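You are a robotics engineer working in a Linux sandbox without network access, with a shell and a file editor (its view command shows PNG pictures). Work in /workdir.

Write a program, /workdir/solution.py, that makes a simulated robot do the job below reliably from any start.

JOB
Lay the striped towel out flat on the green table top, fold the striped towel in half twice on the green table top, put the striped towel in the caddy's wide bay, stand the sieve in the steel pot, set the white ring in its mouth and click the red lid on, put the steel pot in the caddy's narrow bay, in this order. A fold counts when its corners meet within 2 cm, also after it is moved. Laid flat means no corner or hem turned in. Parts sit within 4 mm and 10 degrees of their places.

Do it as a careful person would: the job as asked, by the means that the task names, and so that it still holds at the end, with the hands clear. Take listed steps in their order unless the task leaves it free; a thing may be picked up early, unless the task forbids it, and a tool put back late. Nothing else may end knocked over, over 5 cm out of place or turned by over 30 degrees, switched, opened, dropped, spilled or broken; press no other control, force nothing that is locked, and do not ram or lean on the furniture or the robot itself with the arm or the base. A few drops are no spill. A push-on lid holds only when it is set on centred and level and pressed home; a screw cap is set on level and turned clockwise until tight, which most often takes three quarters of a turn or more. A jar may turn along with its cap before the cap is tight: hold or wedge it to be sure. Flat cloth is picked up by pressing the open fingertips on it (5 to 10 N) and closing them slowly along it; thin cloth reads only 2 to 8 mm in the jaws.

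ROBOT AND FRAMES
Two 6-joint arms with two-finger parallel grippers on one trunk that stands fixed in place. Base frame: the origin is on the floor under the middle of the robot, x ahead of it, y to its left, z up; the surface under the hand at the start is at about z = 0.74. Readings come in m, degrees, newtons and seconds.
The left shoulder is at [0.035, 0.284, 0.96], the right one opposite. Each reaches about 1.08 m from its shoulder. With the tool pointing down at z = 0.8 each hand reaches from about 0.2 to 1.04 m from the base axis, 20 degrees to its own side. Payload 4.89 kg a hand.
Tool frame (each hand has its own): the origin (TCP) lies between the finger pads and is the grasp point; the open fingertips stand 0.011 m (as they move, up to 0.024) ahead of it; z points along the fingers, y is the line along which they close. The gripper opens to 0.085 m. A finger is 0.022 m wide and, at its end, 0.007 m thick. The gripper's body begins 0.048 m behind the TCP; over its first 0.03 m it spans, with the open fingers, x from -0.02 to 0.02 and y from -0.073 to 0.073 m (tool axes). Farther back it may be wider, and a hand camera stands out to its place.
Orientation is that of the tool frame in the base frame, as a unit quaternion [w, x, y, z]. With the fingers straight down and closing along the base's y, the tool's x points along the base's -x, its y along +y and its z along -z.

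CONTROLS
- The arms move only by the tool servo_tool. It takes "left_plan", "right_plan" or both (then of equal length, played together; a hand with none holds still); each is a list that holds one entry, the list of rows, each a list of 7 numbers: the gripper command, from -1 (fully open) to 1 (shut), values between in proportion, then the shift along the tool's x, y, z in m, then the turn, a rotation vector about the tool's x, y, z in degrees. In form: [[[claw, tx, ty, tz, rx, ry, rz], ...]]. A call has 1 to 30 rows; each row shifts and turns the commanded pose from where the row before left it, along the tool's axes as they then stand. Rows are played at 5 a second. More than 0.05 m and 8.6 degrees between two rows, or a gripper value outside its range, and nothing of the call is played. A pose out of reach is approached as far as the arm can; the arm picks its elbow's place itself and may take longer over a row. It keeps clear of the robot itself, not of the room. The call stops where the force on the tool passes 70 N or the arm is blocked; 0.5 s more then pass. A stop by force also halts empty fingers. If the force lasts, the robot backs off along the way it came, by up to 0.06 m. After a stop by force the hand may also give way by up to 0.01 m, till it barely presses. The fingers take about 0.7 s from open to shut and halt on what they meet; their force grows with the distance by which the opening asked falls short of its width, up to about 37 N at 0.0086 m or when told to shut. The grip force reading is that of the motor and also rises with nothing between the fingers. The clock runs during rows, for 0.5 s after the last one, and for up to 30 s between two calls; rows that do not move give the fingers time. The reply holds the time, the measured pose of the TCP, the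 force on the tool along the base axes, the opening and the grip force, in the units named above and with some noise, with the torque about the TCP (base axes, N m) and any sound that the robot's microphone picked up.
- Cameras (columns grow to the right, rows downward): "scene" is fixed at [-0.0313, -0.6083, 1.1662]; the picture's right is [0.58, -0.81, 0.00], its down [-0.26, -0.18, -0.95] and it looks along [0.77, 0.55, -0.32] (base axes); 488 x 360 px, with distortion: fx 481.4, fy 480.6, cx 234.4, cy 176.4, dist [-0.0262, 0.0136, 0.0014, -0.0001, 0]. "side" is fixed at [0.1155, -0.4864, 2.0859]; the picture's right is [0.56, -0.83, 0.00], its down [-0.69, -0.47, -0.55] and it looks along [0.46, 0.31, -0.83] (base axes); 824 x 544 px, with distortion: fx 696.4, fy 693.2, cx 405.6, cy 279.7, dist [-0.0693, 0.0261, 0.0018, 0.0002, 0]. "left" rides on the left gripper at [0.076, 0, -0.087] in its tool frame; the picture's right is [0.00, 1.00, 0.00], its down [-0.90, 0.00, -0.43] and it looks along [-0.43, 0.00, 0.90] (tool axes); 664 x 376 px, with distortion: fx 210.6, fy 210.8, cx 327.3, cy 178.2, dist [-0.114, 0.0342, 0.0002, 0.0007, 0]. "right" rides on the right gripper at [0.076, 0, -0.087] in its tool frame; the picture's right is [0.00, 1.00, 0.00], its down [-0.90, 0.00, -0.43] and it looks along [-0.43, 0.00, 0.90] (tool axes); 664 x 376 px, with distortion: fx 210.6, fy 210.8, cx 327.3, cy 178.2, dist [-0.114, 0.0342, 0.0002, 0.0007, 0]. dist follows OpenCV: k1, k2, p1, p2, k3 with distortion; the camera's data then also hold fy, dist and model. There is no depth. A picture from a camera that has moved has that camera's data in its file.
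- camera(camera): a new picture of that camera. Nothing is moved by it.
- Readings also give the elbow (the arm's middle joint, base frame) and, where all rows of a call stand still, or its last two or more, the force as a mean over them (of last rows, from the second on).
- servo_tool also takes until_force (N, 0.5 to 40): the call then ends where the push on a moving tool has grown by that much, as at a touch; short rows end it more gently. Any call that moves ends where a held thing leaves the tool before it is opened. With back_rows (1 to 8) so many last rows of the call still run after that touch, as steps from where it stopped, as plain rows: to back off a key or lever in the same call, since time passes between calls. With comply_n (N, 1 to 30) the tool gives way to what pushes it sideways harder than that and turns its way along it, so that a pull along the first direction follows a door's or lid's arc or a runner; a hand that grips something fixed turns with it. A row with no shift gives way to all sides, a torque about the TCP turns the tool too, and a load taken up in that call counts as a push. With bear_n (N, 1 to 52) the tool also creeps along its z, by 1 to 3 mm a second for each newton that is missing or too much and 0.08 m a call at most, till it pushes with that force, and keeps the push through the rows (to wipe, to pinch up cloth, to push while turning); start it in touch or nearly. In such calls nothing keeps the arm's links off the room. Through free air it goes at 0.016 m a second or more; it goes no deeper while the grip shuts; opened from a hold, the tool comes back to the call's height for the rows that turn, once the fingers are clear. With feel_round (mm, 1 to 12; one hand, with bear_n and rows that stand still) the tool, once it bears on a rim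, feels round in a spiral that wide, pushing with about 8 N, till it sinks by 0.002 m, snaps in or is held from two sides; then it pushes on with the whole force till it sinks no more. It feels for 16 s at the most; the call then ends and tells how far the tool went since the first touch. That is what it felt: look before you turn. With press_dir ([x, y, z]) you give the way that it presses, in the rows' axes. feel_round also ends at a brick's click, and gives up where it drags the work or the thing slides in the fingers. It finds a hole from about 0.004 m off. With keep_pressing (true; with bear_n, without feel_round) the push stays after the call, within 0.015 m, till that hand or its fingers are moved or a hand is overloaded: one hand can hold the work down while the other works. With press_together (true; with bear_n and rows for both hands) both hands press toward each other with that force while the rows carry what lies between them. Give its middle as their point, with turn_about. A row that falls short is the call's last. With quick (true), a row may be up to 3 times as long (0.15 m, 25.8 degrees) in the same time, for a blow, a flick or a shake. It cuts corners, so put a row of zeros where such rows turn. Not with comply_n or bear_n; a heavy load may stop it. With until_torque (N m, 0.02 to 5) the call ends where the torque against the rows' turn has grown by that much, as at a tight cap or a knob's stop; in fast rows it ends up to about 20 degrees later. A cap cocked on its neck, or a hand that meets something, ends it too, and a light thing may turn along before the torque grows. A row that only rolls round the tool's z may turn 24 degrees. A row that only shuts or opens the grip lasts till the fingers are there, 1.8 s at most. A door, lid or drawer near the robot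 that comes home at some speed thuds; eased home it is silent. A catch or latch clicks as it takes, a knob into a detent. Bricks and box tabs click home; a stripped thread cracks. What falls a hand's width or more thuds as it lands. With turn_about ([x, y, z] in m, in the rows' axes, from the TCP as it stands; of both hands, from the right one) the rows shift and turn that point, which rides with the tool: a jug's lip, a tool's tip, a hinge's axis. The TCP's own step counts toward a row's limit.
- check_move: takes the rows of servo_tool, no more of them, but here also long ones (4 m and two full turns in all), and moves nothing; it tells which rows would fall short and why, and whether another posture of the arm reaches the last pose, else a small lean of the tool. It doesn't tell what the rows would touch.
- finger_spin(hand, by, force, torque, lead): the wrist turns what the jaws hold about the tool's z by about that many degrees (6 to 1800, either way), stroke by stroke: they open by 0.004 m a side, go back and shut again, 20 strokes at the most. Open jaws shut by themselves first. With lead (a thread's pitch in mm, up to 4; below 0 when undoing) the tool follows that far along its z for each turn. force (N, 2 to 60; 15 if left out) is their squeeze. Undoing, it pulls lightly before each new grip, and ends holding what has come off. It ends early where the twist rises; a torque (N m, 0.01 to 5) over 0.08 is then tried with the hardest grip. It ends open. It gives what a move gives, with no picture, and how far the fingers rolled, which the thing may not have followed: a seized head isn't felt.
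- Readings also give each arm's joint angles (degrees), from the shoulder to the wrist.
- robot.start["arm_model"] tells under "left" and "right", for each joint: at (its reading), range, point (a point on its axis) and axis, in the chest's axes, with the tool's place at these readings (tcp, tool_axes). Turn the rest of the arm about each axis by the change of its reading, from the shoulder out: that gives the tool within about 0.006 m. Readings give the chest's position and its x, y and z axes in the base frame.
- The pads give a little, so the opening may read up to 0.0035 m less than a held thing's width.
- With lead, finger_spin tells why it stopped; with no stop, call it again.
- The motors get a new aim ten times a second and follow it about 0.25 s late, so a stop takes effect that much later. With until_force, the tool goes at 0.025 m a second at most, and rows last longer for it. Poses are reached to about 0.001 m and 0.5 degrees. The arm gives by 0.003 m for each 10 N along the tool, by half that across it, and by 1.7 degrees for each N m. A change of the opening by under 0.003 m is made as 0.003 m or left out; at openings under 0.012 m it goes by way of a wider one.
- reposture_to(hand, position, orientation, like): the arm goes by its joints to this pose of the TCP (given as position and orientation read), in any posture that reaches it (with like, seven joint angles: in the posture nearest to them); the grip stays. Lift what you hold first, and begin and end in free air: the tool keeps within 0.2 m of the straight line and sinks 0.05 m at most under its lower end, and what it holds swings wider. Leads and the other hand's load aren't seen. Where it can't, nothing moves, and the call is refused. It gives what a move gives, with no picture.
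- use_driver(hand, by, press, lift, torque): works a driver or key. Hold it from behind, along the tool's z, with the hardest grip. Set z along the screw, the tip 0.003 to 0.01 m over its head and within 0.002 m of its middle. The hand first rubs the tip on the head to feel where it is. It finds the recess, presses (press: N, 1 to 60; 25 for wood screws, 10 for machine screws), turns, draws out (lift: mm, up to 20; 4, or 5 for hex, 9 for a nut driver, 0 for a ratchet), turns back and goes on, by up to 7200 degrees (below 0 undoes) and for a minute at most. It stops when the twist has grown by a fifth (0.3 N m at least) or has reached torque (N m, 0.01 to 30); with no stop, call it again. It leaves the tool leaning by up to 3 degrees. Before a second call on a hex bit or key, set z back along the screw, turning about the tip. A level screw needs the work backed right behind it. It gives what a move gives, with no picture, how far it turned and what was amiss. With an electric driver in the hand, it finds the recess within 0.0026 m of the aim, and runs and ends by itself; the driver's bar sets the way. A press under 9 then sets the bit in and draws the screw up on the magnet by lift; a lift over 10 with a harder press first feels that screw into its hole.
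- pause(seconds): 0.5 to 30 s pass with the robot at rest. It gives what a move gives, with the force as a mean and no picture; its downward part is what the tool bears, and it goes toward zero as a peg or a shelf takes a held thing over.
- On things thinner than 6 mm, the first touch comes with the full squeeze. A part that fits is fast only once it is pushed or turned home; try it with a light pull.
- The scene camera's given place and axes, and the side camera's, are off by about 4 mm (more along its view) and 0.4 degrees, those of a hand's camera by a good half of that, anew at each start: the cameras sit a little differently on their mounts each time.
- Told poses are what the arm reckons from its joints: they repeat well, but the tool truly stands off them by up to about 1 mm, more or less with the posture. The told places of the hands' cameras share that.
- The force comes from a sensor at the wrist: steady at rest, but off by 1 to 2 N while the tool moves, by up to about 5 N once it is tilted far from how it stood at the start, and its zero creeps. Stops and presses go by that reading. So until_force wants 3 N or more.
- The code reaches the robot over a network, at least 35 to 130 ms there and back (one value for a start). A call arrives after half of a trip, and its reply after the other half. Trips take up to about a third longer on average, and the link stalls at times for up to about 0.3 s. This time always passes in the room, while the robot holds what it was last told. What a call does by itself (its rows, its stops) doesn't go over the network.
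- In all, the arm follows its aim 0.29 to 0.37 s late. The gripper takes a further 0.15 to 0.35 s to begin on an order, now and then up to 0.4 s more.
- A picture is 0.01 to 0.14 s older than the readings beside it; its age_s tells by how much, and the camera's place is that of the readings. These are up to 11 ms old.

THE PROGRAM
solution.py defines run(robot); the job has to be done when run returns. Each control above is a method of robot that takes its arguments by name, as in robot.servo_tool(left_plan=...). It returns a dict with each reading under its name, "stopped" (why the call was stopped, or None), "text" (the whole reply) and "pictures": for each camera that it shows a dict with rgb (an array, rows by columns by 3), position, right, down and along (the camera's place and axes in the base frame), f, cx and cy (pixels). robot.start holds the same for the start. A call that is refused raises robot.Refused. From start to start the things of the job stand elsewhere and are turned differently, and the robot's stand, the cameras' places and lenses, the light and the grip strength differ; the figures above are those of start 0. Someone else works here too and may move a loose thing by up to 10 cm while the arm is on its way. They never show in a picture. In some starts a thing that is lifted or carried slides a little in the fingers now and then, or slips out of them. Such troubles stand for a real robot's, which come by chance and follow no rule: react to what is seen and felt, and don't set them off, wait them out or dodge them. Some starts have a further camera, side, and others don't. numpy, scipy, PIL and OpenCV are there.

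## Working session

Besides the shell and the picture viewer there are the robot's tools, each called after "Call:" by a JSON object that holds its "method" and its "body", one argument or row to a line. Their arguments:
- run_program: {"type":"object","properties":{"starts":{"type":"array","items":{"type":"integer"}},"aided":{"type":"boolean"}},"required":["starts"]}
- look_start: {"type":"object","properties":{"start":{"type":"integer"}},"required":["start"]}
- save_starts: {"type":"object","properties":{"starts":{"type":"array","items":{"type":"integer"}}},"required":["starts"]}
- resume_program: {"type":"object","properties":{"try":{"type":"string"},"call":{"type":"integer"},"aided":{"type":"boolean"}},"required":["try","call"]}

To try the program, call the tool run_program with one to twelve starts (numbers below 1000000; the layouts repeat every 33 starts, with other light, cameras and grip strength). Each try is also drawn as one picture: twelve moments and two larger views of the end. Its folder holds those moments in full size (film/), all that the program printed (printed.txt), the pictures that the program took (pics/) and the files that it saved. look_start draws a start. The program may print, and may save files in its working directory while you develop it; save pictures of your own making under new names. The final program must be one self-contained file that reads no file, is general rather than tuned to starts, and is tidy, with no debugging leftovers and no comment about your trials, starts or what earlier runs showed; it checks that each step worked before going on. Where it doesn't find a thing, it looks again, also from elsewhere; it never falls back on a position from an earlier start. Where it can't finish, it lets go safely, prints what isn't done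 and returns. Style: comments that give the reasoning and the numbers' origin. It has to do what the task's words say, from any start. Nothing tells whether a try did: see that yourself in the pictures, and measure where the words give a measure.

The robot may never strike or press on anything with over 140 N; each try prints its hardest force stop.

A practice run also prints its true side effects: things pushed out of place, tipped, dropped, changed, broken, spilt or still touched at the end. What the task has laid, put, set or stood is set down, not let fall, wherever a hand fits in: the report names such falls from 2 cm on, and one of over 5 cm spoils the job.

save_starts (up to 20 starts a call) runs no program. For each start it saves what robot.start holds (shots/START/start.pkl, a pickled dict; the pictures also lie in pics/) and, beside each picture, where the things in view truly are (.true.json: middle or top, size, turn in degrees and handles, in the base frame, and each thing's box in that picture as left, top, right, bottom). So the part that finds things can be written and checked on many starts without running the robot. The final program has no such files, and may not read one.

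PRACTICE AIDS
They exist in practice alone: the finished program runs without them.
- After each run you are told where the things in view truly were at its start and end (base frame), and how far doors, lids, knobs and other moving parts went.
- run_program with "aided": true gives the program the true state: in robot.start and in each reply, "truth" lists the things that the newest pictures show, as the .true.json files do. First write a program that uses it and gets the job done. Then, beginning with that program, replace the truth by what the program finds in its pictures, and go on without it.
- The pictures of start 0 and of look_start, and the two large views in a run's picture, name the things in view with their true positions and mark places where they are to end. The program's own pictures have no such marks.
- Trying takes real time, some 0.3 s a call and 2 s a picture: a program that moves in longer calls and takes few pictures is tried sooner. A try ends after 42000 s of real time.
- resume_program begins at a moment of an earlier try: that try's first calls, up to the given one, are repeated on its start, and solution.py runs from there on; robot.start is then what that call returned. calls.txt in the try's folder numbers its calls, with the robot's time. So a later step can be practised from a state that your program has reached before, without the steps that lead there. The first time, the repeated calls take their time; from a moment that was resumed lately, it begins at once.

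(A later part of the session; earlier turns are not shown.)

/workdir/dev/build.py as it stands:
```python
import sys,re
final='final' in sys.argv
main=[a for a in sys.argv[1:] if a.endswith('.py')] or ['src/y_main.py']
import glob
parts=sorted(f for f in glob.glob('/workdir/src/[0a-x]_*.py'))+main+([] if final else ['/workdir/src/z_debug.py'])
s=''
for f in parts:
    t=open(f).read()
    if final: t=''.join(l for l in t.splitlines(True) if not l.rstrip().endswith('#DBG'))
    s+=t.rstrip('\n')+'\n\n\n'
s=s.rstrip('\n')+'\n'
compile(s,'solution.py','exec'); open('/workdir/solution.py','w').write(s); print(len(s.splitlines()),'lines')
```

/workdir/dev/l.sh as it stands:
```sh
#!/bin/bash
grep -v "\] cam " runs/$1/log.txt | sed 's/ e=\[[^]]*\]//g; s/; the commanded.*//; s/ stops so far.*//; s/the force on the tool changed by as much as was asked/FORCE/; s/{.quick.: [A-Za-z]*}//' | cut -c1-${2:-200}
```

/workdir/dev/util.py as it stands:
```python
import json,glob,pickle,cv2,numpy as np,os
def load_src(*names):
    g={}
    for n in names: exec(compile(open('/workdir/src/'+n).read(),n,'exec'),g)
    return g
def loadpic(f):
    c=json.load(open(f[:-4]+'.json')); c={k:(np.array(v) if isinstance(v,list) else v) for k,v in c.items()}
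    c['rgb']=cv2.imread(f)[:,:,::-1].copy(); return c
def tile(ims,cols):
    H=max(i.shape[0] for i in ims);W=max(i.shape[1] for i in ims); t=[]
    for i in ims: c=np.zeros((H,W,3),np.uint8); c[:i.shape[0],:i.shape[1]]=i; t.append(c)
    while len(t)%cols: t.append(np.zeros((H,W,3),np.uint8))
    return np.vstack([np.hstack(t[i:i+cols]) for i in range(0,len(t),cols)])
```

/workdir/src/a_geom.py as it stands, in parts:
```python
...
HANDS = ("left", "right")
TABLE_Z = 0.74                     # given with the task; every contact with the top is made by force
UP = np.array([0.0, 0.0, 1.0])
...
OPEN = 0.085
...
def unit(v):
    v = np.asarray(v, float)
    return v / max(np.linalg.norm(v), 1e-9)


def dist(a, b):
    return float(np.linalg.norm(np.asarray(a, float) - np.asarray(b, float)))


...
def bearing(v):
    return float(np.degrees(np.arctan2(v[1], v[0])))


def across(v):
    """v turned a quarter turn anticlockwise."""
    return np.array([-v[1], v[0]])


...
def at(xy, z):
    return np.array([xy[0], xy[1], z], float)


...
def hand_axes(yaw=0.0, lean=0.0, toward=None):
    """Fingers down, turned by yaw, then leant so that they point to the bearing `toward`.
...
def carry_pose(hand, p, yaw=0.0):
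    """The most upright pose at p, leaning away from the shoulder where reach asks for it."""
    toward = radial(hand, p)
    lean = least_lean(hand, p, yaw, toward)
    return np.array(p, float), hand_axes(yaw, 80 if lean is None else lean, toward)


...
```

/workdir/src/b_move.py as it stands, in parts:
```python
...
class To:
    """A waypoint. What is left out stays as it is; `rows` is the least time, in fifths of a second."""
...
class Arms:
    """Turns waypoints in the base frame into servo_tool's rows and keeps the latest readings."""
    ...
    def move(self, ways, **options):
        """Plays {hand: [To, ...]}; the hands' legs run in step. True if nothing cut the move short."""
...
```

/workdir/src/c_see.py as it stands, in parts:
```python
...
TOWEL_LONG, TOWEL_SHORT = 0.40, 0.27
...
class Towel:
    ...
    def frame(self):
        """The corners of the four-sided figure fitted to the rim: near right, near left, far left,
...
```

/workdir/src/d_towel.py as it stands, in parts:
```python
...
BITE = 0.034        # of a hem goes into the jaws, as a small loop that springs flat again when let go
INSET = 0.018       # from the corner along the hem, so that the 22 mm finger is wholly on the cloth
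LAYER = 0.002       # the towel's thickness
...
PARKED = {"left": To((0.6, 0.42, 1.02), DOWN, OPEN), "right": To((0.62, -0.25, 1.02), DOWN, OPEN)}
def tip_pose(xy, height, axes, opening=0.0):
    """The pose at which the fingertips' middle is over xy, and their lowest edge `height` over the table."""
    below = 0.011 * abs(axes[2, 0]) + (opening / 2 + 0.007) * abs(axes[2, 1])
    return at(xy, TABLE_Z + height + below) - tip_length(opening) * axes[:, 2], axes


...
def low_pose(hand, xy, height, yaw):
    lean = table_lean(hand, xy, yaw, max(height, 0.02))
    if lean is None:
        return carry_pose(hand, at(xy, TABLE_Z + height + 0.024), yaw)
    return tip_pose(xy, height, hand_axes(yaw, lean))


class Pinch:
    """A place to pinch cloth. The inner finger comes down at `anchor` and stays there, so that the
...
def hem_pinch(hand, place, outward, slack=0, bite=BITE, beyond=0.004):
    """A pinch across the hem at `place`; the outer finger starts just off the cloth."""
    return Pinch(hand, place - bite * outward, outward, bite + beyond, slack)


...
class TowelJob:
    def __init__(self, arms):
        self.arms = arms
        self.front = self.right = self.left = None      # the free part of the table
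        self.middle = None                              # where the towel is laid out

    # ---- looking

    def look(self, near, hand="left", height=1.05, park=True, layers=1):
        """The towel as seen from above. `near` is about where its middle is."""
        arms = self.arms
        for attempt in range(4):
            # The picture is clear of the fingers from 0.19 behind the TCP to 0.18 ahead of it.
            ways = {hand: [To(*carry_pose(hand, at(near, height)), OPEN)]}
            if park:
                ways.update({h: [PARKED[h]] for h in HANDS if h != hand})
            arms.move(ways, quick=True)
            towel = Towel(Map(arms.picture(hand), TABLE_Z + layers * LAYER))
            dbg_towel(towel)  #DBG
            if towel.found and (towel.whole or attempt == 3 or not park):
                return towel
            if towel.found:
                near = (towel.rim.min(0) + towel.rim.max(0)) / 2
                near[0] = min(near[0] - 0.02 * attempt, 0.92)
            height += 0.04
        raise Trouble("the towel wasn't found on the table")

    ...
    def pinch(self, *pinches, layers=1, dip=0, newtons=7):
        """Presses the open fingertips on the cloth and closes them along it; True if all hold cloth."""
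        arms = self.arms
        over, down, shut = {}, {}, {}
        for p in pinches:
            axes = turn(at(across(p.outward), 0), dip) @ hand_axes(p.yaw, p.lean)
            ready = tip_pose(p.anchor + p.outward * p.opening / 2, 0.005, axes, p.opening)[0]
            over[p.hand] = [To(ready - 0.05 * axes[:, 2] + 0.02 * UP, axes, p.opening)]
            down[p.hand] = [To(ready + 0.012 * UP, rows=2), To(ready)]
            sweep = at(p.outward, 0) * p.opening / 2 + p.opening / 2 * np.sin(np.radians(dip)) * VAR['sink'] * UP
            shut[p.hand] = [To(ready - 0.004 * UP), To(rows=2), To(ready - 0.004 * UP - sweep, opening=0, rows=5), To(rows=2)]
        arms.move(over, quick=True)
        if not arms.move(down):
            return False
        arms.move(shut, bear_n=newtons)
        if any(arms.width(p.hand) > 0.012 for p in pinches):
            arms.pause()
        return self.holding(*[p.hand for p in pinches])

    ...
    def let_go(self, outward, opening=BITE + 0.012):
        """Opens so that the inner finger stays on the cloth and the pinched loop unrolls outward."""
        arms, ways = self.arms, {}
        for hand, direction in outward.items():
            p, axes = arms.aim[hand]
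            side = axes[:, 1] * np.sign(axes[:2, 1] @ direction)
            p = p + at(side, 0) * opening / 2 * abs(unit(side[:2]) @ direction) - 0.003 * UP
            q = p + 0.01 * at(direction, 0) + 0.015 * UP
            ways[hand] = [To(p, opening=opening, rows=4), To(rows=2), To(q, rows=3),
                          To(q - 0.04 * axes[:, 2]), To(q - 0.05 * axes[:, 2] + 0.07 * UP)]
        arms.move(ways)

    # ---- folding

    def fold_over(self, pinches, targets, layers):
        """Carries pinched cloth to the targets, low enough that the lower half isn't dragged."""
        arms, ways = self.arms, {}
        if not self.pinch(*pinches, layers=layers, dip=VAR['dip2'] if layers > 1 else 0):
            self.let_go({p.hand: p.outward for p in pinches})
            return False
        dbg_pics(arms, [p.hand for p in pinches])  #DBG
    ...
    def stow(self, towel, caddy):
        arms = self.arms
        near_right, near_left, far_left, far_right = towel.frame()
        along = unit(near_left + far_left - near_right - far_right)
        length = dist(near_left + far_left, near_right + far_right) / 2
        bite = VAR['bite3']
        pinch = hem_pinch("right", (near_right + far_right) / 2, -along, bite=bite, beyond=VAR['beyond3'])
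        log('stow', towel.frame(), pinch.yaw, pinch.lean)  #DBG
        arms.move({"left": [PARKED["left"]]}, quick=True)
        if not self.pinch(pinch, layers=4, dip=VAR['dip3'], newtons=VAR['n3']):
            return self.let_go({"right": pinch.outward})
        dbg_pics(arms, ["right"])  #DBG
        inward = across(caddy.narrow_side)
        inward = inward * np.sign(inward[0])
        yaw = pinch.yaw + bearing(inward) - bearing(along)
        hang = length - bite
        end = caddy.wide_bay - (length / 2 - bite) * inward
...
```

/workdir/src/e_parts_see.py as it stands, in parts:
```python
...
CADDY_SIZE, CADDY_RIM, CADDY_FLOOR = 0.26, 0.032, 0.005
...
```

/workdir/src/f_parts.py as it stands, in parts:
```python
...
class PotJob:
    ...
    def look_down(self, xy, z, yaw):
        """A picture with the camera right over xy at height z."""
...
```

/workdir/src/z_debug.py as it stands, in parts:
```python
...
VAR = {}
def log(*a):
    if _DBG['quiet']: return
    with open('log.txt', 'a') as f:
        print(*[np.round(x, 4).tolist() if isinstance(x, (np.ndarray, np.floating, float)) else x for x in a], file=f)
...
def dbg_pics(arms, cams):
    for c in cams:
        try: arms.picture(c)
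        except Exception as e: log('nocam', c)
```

View /workdir/dev/m.png

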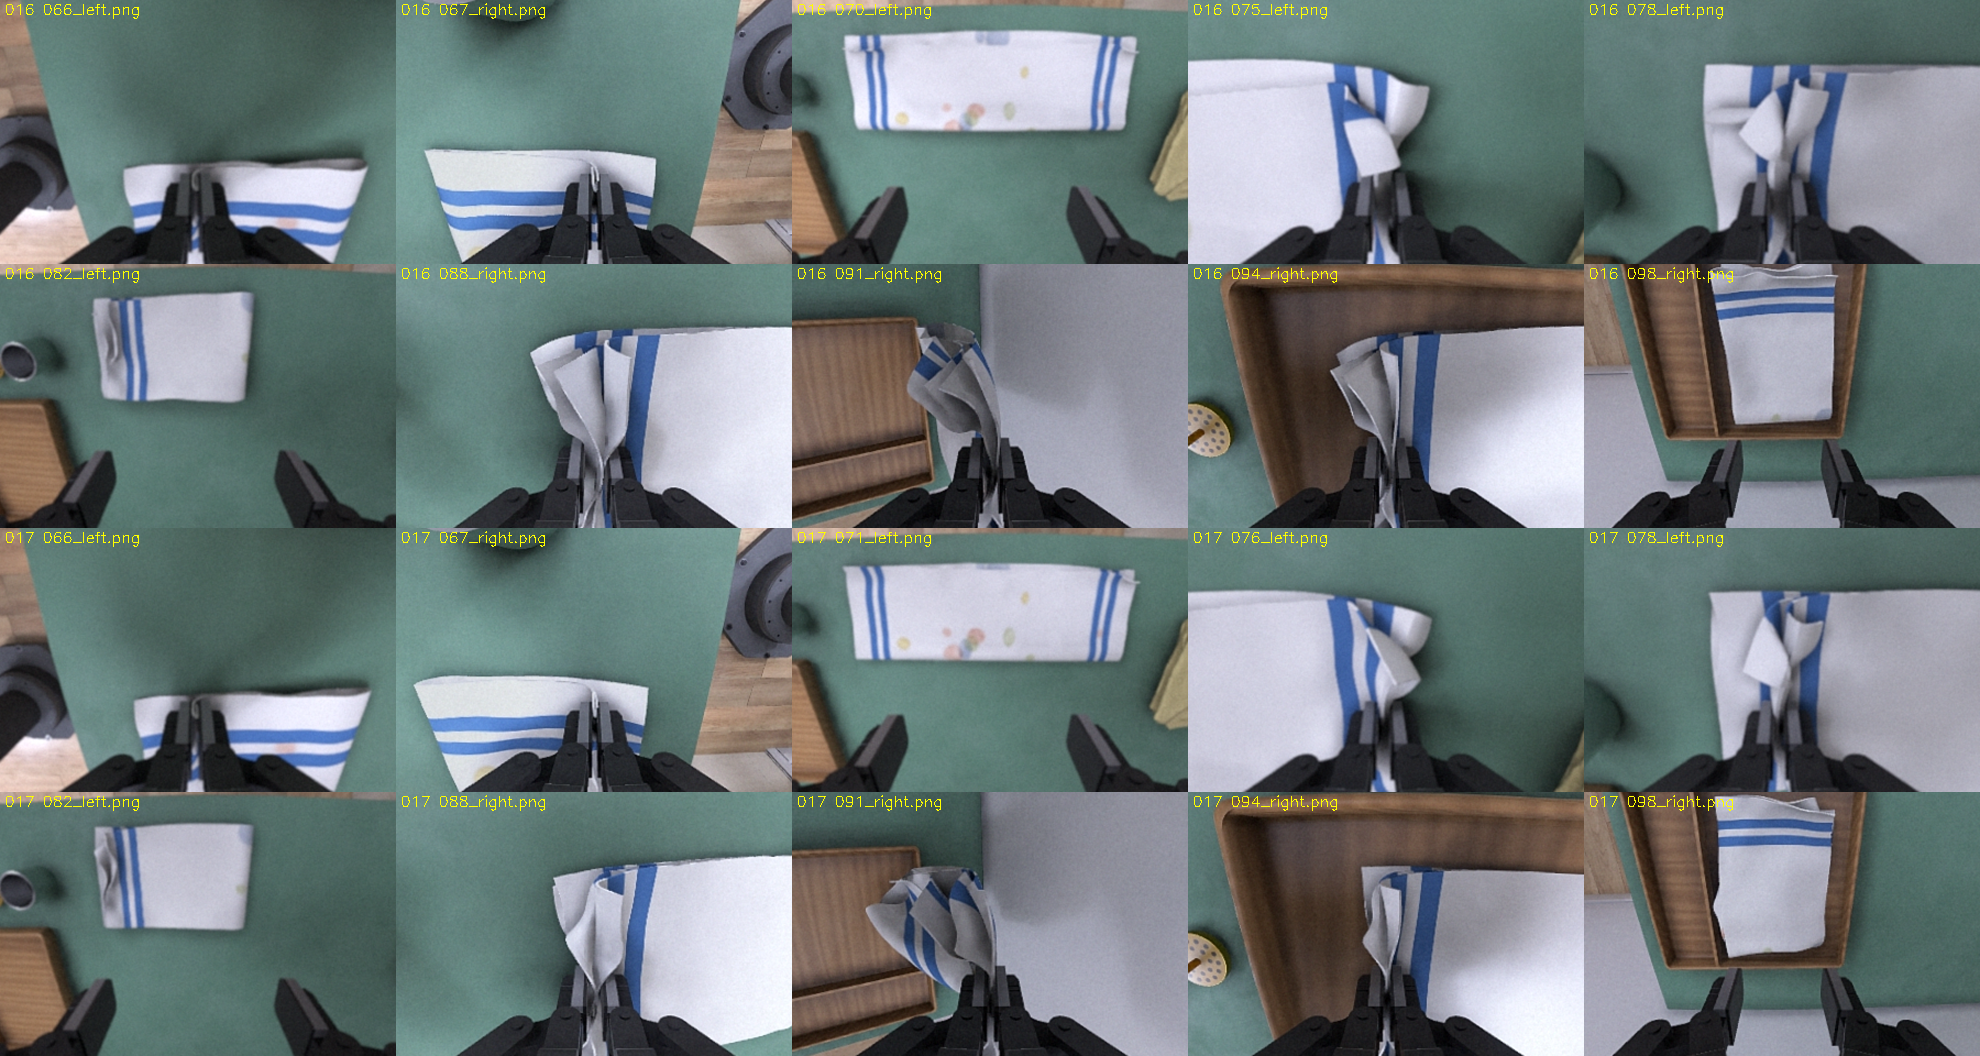

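```bash
cd /workdir
python3 - <<'E'
s=open('src/d_towel.py').read()
s=s.replace(''' * VAR['sink'] * UP''',''' * UP''')
a=s.index("    # ---- folding")
s=s[:a]+'''    def smooth(self, *strokes):
        """The reverse of a pinch: the shut fingertips press on the cloth at the anchor, and the outer
        one is spread away from it. That wipes out the crease which the jaws have left."""
        arms, over, down, wipe, away = self.arms, {}, {}, {}, {}
        for p in strokes:
            start, axes = tip_pose(p.anchor, 0.007, hand_axes(p.yaw, p.lean))
            end = tip_pose(p.anchor + p.outward * p.opening / 2, 0.004, axes, p.opening)[0]
            over[p.hand] = [To(start + 0.045 * UP, axes, 0, rows=3), To(rows=2)]
            down[p.hand] = [To(start + 0.008 * UP, rows=2), To(start)]
            wipe[p.hand] = [To(start - 0.003 * UP), To(rows=2), To(end, opening=p.opening, rows=6), To(rows=2)]
            away[p.hand] = [To(end + 0.015 * UP, rows=2), To(end + 0.05 * UP)]
        arms.move({h: over[h] + down[h] for h in over})
        arms.move(wipe, bear_n=VAR['iron'])
        arms.move(away)

    # ---- folding

    def fold_over(self, pinches, targets, layers):
        """Carries pinched cloth to the targets, low enough that the lower half isn't dragged."""
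        arms, ways = self.arms, {}
        if not self.pinch(*pinches, layers=layers, dip=VAR['dip2'] if layers > 1 else 0):
            self.let_go({p.hand: p.outward for p in pinches})
            return False
        dbg_pics(arms, [p.hand for p in pinches])  #DBG
        for p, target in zip(pinches, targets):
            span, ways[p.hand] = dist(p.anchor, target), []
            for part, height in VAR['arc']:
                xy = p.anchor + part * (target - p.anchor)
                ways[p.hand].append(To(*low_pose(p.hand, xy, (2 * layers + 1) * LAYER + height * span, p.yaw), rows=2))
        arms.move(ways)
        dbg_pics(arms, [p.hand for p in pinches])  #DBG
        self.let_go({p.hand: -p.outward for p in pinches}, pinches[0].opening + 0.008)
        dbg_pics(arms, [p.hand for p in pinches])  #DBG
        return True

    def fold_lengthwise(self, towel):
        near_right, near_left, far_left, far_right = towel.frame()
        along = unit(near_left + far_left - near_right - far_right)
        away = -across(along)
        pinches = [hem_pinch(h, c - s * along * INSET, away) for h, c, s in zip(HANDS, (far_left, far_right), (1, -1))]
        targets = [c - s * along * INSET + BITE * away for c, s in zip((near_left, near_right), (1, -1))]
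        log('fold1', towel.frame(), [(p.yaw, p.lean) for p in pinches])  #DBG
        if self.fold_over(pinches, targets, 1):
            self.smooth(*[Pinch(h, t + 0.012 * away, -away, BITE + 0.016) for h, t in zip(HANDS, targets)])
            dbg_pics(self.arms, HANDS)  #DBG

    def fold_across(self, towel):
        near_right, near_left, far_left, far_right = towel.frame()
        along = unit(near_left + far_left - near_right - far_right)
        bite = VAR['bite2']
        pinch = hem_pinch("left", (near_right + far_right) / 2, -along, bite=bite, beyond=VAR['beyond2'])
        target = (near_left + far_left) / 2 - bite * along
        log('fold2', towel.frame(), pinch.yaw, pinch.lean)  #DBG
        if self.fold_over([pinch], [target], 2):
            for side in (-1, 1):
                place = target - 0.014 * along - side * (TOWEL_SHORT / 4 - INSET) * across(along)
                self.smooth(Pinch("left", place, along, bite + 0.018))
                dbg_pics(self.arms, ["left"])  #DBG

    # ---- putting away

    def stow(self, towel, caddy):
        arms = self.arms
        near_right, near_left, far_left, far_right = towel.frame()
        along = unit(near_left + far_left - near_right - far_right)
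        length = dist(near_left + far_left, near_right + far_right) / 2
        bite = VAR['bite3']
        pinch = hem_pinch("right", (near_right + far_right) / 2, -along, bite=bite, beyond=VAR['beyond3'])
        log('stow', towel.frame(), pinch.yaw, pinch.lean)  #DBG
        arms.move({"left": [PARKED["left"]]}, quick=True)
        if not self.pinch(pinch, layers=4, dip=VAR['dip3'], newtons=VAR['n3']):
            return self.let_go({"right": pinch.outward})
        dbg_pics(arms, ["right"])  #DBG
        inward = across(caddy.narrow_side)
        inward = inward * np.sign(inward[0])
        yaw = pinch.yaw + bearing(inward) - bearing(along)
        hang = length - bite
        end = caddy.wide_bay - (length / 2 - bite) * inward

        def station(xy, height, yaw, rows):
            return To(*carry_pose("right", at(xy, TABLE_Z + height + 0.024), yaw), rows=rows)

        top = hang + 0.09
        arms.move({"right": [station(pinch.anchor, 0.05, pinch.yaw, 3),
                             station(pinch.anchor, hang, pinch.yaw, 6),
                             station(pinch.anchor - 0.05 * along, top, pinch.yaw, 4),
                             station(end + (hang + 0.005) * inward, top, yaw, 14), To(rows=3)]})
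        dbg_pics(arms, ["right", "scene"])  #DBG
        floor = CADDY_FLOOR + 4 * LAYER
        arms.move({"right": [station(end + (hang + 0.005) * inward, hang + 0.03, yaw, 3),
                             station(end + (hang - 0.04) * inward, hang - 0.025, yaw, 3),
                             station(end + 0.03 * inward, floor + 0.035, yaw, 6),
                             station(end, floor + 0.002, yaw, 3)]})
        dbg_pics(arms, ["right"])  #DBG
        self.let_go({"right": -inward}, bite - 0.006)
'''
s=s.replace("q = p + 0.01 * at(direction, 0) + 0.015 * UP","q = p + 0.015 * UP")
s=s.replace('''To(q - 0.04 * axes[:, 2]), To(q - 0.05 * axes[:, 2] + 0.07 * UP)]''','''To(q - 0.04 * axes[:, 2])]''')
s=s.replace('''            ways = {hand: [To(*carry_pose(hand, at(near, height)), OPEN)]}
            if park:
                ways.update({h: [PARKED[h]] for h in HANDS if h != hand})
            arms.move(ways, quick=True)
''','''            ways = {hand: [To(*carry_pose(hand, at(near, height)), OPEN)]}
            if park:
                ways.update({h: [PARKED[h]] for h in HANDS if h != hand})
            self.travel(ways)
''')
s=s.replace('''    # ---- looking
''','''    def travel(self, ways):
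        """Moves empty hands; those that are low first rise over the tallest thing on the table."""
        clear = TABLE_Z + 0.13
        now = {h: self.arms.aim[h][0] for h in ways}
        if any(p[2] < clear - 0.01 for p in now.values()):
            ways = {h: [To(at(now[h], max(now[h][2], clear)))] + way for h, way in ways.items()}
        self.arms.move(ways, quick=True)

    # ---- looking
''')
s=s.replace("arms.move(over, quick=True)","self.travel(over)").replace('''arms.move({"left": [PARKED["left"]]}, quick=True)''','''self.travel({"left": [PARKED["left"]]})''')
open('src/d_towel.py','w').write(s)
E
cat > dev/x2.py <<'E'
def run(robot):
    HIGH=((0.1, 0.12), (0.3, 0.34), (0.5, 0.48), (0.7, 0.4), (0.9, 0.17), (1, 0))
    VAR.update(bite2=0.036,beyond2=0.005,bite3=0.034,beyond3=0.008,iron=4,arc=HIGH,dip2=2,dip3=3,n3=10)
    log(VAR)
    arms=Arms(robot); job=TowelJob(arms); pot=PotJob(arms)
    try:
        t=job.look(np.array([0.79,0.17]))
        job.fold_lengthwise(t); t=job.look(np.array([0.73,0.17]),height=1.0,layers=2); log('FOLD1')
        job.fold_across(t); t=job.look(np.array([0.73,0.25]),height=0.98,layers=4); log('FOLD2',t.frame())
        class C: narrow_side=np.array([0,-1.]); wide_bay=np.array([0.905,-0.213])
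        job.stow(t,C)
        pot.look_down(C.wide_bay-[0.0,0],1.05,0)
    except Trouble as e: log('TROUBLE',e)
E
cat > dev/crop.py <<'E'
import cv2,numpy as np,sys,glob,os
sys.path.insert(0,'dev'); from util import tile
# crop.py cols scale first last runs...
cols,sc,a,b=int(sys.argv[1]),float(sys.argv[2]),int(sys.argv[3]),int(sys.argv[4]); ims=[]
for r in sys.argv[5:]:
  for f in sorted(glob.glob(f'runs/{r}/pics/*.png')):
    if not a<=int(os.path.basename(f).split('_')[0])<=b: continue
    im=cv2.imread(f); im=im[40:280,150:510] if im.shape[1]==664 else cv2.resize(im,(360,240),interpolation=cv2.INTER_AREA)
    im=cv2.resize(im,None,fx=sc,fy=sc,interpolation=cv2.INTER_CUBIC); cv2.putText(im,r.split('start')[-1]+' '+os.path.basename(f)[:-4],(4,14),0,0.5,(0,255,255),1); ims.append(im)
cv2.imwrite('dev/m.png',tile(ims,cols))
E
python3 dev/build.py dev/x2.py; P=runs/005_start16/pics; python3 dev/fake.py 16 $P/053_left.png; tail -3 /tmp/fake/log.txt | cut -c1-200
```

```text
1203 lines
[50] t=63.0 +2.5 10 rows  | r [0.7209, -0.2132, 0.834] e=[-0.0, -0.2, 3.0] F=[0.0, 0.0, 0.0] w=0.028
[51] t=64.9 +1.9 7 rows {'quick': True} | r [0.981, -0.2132, 0.966] e=[0.0, -0.2, 3.0] F=[0.0, 0.0, 0.0] w=0.028
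[52] cam right
```

Call:
{"method": "resume_program", "body": {
  "try": "005_start16",
  "call": 39,
  "aided": true
}}

```text
start 16: the program ran to its end; ended at 169 s after 51 calls; force stops 0; side effects: none; picture: runs/018_start16/film.png
truly, at the start (base frame, m): striped towel middle [0.852, 0.172, 0.762], its own corners [[0.741, 0.129, 0.749], [0.813, 0.181, 0.741], [0.977, 0.252, 0.741], [0.858, 0.241, 0.741]], 20% lying open; green table top top [0.875, 0.15, 0.74], turned -90.0 degrees; caddy's wide bay top [0.905, -0.213, 0.745], turned -90.0 degrees; steel pot middle [0.709, -0.12, 0.768], turned 140.0 degrees; brass sieve middle [0.723, -0.205, 0.764], turned 48.0 degrees; splash ring middle [0.659, -0.348, 0.747], turned 145.0 degrees; washer lid middle [0.644, -0.24, 0.75], turned -13.0 degrees; caddy's narrow bay top [0.905, -0.34, 0.745], turned -90.0 degrees
truly, at the end (base frame, m): striped towel middle [0.91, -0.219, 0.753], its own corners [[1.022, -0.172, 0.746], [1.001, -0.166, 0.761], [0.96, -0.148, 0.746], [1.01, -0.157, 0.747]], 26% lying open; green table top top [0.875, 0.15, 0.74], turned -90.0 degrees; caddy's wide bay top [0.905, -0.213, 0.745], turned -90.0 degrees; steel pot middle [0.709, -0.12, 0.768], turned 140.0 degrees; brass sieve middle [0.723, -0.205, 0.764], turned 48.0 degrees; splash ring middle [0.659, -0.348, 0.747], turned 145.0 degrees; washer lid middle [0.644, -0.24, 0.75], turned -13.0 degrees; caddy's narrow bay top [0.905, -0.34, 0.745], turned -90.0 degrees; wooden caddy middle [0.905, -0.25, 0.756], turned -90.0 degrees; folded yellow t-shirt middle [0.808, 0.548, 0.77], turned -89.0 degrees; folded yellow t-shirt middle [0.803, 0.552, 0.75], turned -91.0 degrees
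```

```bash
cd /workdir; bash dev/l.sh 018_start16 200 | uniq | grep -E "ctr|TRUE|bear|FOLD|!!"; python3 dev/crop.py 5 1.1 64 999 018_start16
```

```text
   TRUE [[0.922, -0.032, 0.741], [0.648, -0.019, 0.741], [0.66, 0.385, 0.741], [0.921, 0.372, 0.741]] open 0.98 top 0.752 d01,23,03,12,02,13 [274, 261, 404, 404, 492, 477]
[5] t=101.2 +3.3 10 rows {'bear_n': 7} | l [0.8928, 0.3572, 0.7653] F=[0.4, 0.0, 7.6] w=0.0027 | r [0.8865, -0.0259, 0.7673] F=[1.8, 0.6, 7.6] w=0.0023
   TRUE [[0.887, -0.035, 0.741], [0.653, -0.023, 0.741], [0.659, 0.382, 0.741], [0.894, 0.366, 0.741]] open 0.94 top 0.758 d01,23,03,12,02,13 [234, 236, 401, 405, 475, 458]
   TRUE [[0.675, -0.024, 0.747], [0.646, -0.023, 0.741], [0.649, 0.381, 0.741], [0.684, 0.38, 0.743]] open 0.51 top 0.76 d01,23,03,12,02,13 [30, 35, 404, 404, 406, 405]
   TRUE [[0.65, -0.026, 0.758], [0.647, -0.028, 0.741], [0.647, 0.38, 0.741], [0.659, 0.376, 0.762]] open 0.51 top 0.762 d01,23,03,12,02,13 [17, 25, 402, 408, 406, 405]
[15] t=113.3 +3.0 11 rows {'bear_n': 4} | l [0.6703, 0.3722, 0.7633] F=[0.6, -0.5, 2.7] w=0.0503 | r [0.6628, -0.0073, 0.7636] F=[0.8, -0.0, 3.3] w=0.0499
   TRUE [[0.626, -0.025, 0.744], [0.634, -0.028, 0.741], [0.637, 0.381, 0.741], [0.641, 0.378, 0.755]] open 0.52 top 0.756 d01,23,03,12,02,13 [9, 15, 403, 409, 406, 406]
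   TRUE [[0.626, -0.025, 0.744], [0.634, -0.028, 0.741], [0.637, 0.381, 0.741], [0.641, 0.378, 0.755]] open 0.52 top 0.756 d01,23,03,12,02,13 [9, 15, 403, 409, 406, 406]
FOLD1
[23] t=122.8 +2.8 10 rows {'bear_n': 7} | l [0.6977, 0.0001, 0.7654] F=[-0.2, -1.8, 7.6] w=0.0051
   TRUE [[0.638, -0.02, 0.765], [0.644, -0.019, 0.744], [0.639, 0.38, 0.741], [0.642, 0.377, 0.755]] open 0.49 top 0.765 d01,23,03,12,02,13 [22, 15, 397, 399, 401, 396]
   TRUE [[0.641, 0.338, 0.765], [0.648, 0.334, 0.751], [0.638, 0.381, 0.741], [0.638, 0.379, 0.746]] open 0.27 top 0.766 d01,23,03,12,02,13 [16, 5, 45, 49, 49, 46]
   TRUE [[0.638, 0.39, 0.746], [0.646, 0.371, 0.765], [0.637, 0.382, 0.741], [0.637, 0.38, 0.746]] open 0.26 top 0.765 d01,23,03,12,02,13 [28, 5, 10, 28, 9, 23]
[30] t=134.8 +3.0 11 rows {'bear_n': 4} | l [0.6545, 0.3655, 0.7647] F=[0.1, -0.6, 1.9] w=0.0542
   TRUE [[0.64, 0.4, 0.745], [0.646, 0.39, 0.762], [0.639, 0.393, 0.741], [0.638, 0.39, 0.745]] open 0.26 top 0.764 d01,23,03,12,02,13 [21, 5, 10, 22, 8, 19]
[34] t=141.5 +2.9 11 rows {'bear_n': 4} | l [0.7541, 0.3622, 0.7638] F=[0.3, -1.1, 2.1] w=0.0538
   TRUE [[0.638, 0.421, 0.745], [0.643, 0.412, 0.761], [0.637, 0.414, 0.741], [0.637, 0.412, 0.745]] open 0.26 top 0.761 d01,23,03,12,02,13 [19, 4, 9, 21, 8, 17]
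   TRUE [[0.638, 0.421, 0.745], [0.643, 0.412, 0.761], [0.637, 0.414, 0.741], [0.637, 0.412, 0.745]] open 0.26 top 0.761 d01,23,03,12,02,13 [19, 4, 9, 21, 8, 17]
FOLD2 [[0.6363000273704529, 0.21199999749660492], [0.6338000297546387, 0.42170000076293945], [0.7698000073432922, 0.4262000024318695], [0.7807999849319458, 0.21199999749660492]]
[42] t=152.6 +2.8 10 rows {'bear_n': 10} | r [0.7079, 0.2442, 0.7669] F=[-0.0, -2.9, 10.3] w=0.0082
   TRUE [[0.638, 0.424, 0.745], [0.643, 0.415, 0.761], [0.637, 0.417, 0.741], [0.637, 0.415, 0.745]] open 0.24 top 0.763 d01,23,03,12,02,13 [19, 4, 9, 21, 8, 17]
   TRUE [[1.03, -0.145, 0.819], [1.047, -0.138, 0.848], [1.015, -0.124, 0.823], [1.035, -0.135, 0.824]] open 0.08 top 1.028 d01,23,03,12,02,13 [34, 23, 12, 43, 26, 27]
   TRUE [[1.027, -0.147, 0.819], [1.045, -0.139, 0.848], [1.013, -0.126, 0.822], [1.032, -0.139, 0.823]] open 0.08 top 1.028 d01,23,03,12,02,13 [35, 23, 10, 43, 25, 28]
   TRUE [[1.024, -0.172, 0.746], [1.004, -0.167, 0.761], [0.959, -0.148, 0.746], [1.011, -0.157, 0.747]] open 0.24 top 0.78 d01,23,03,12,02,13 [25, 53, 20, 51, 69, 19]
   TRUE [[1.022, -0.172, 0.746], [1.001, -0.166, 0.761], [0.96, -0.148, 0.746], [1.01, -0.157, 0.747]] open 0.26 top 0.774 d01,23,03,12,02,13 [26, 51, 19, 47, 66, 19]
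```

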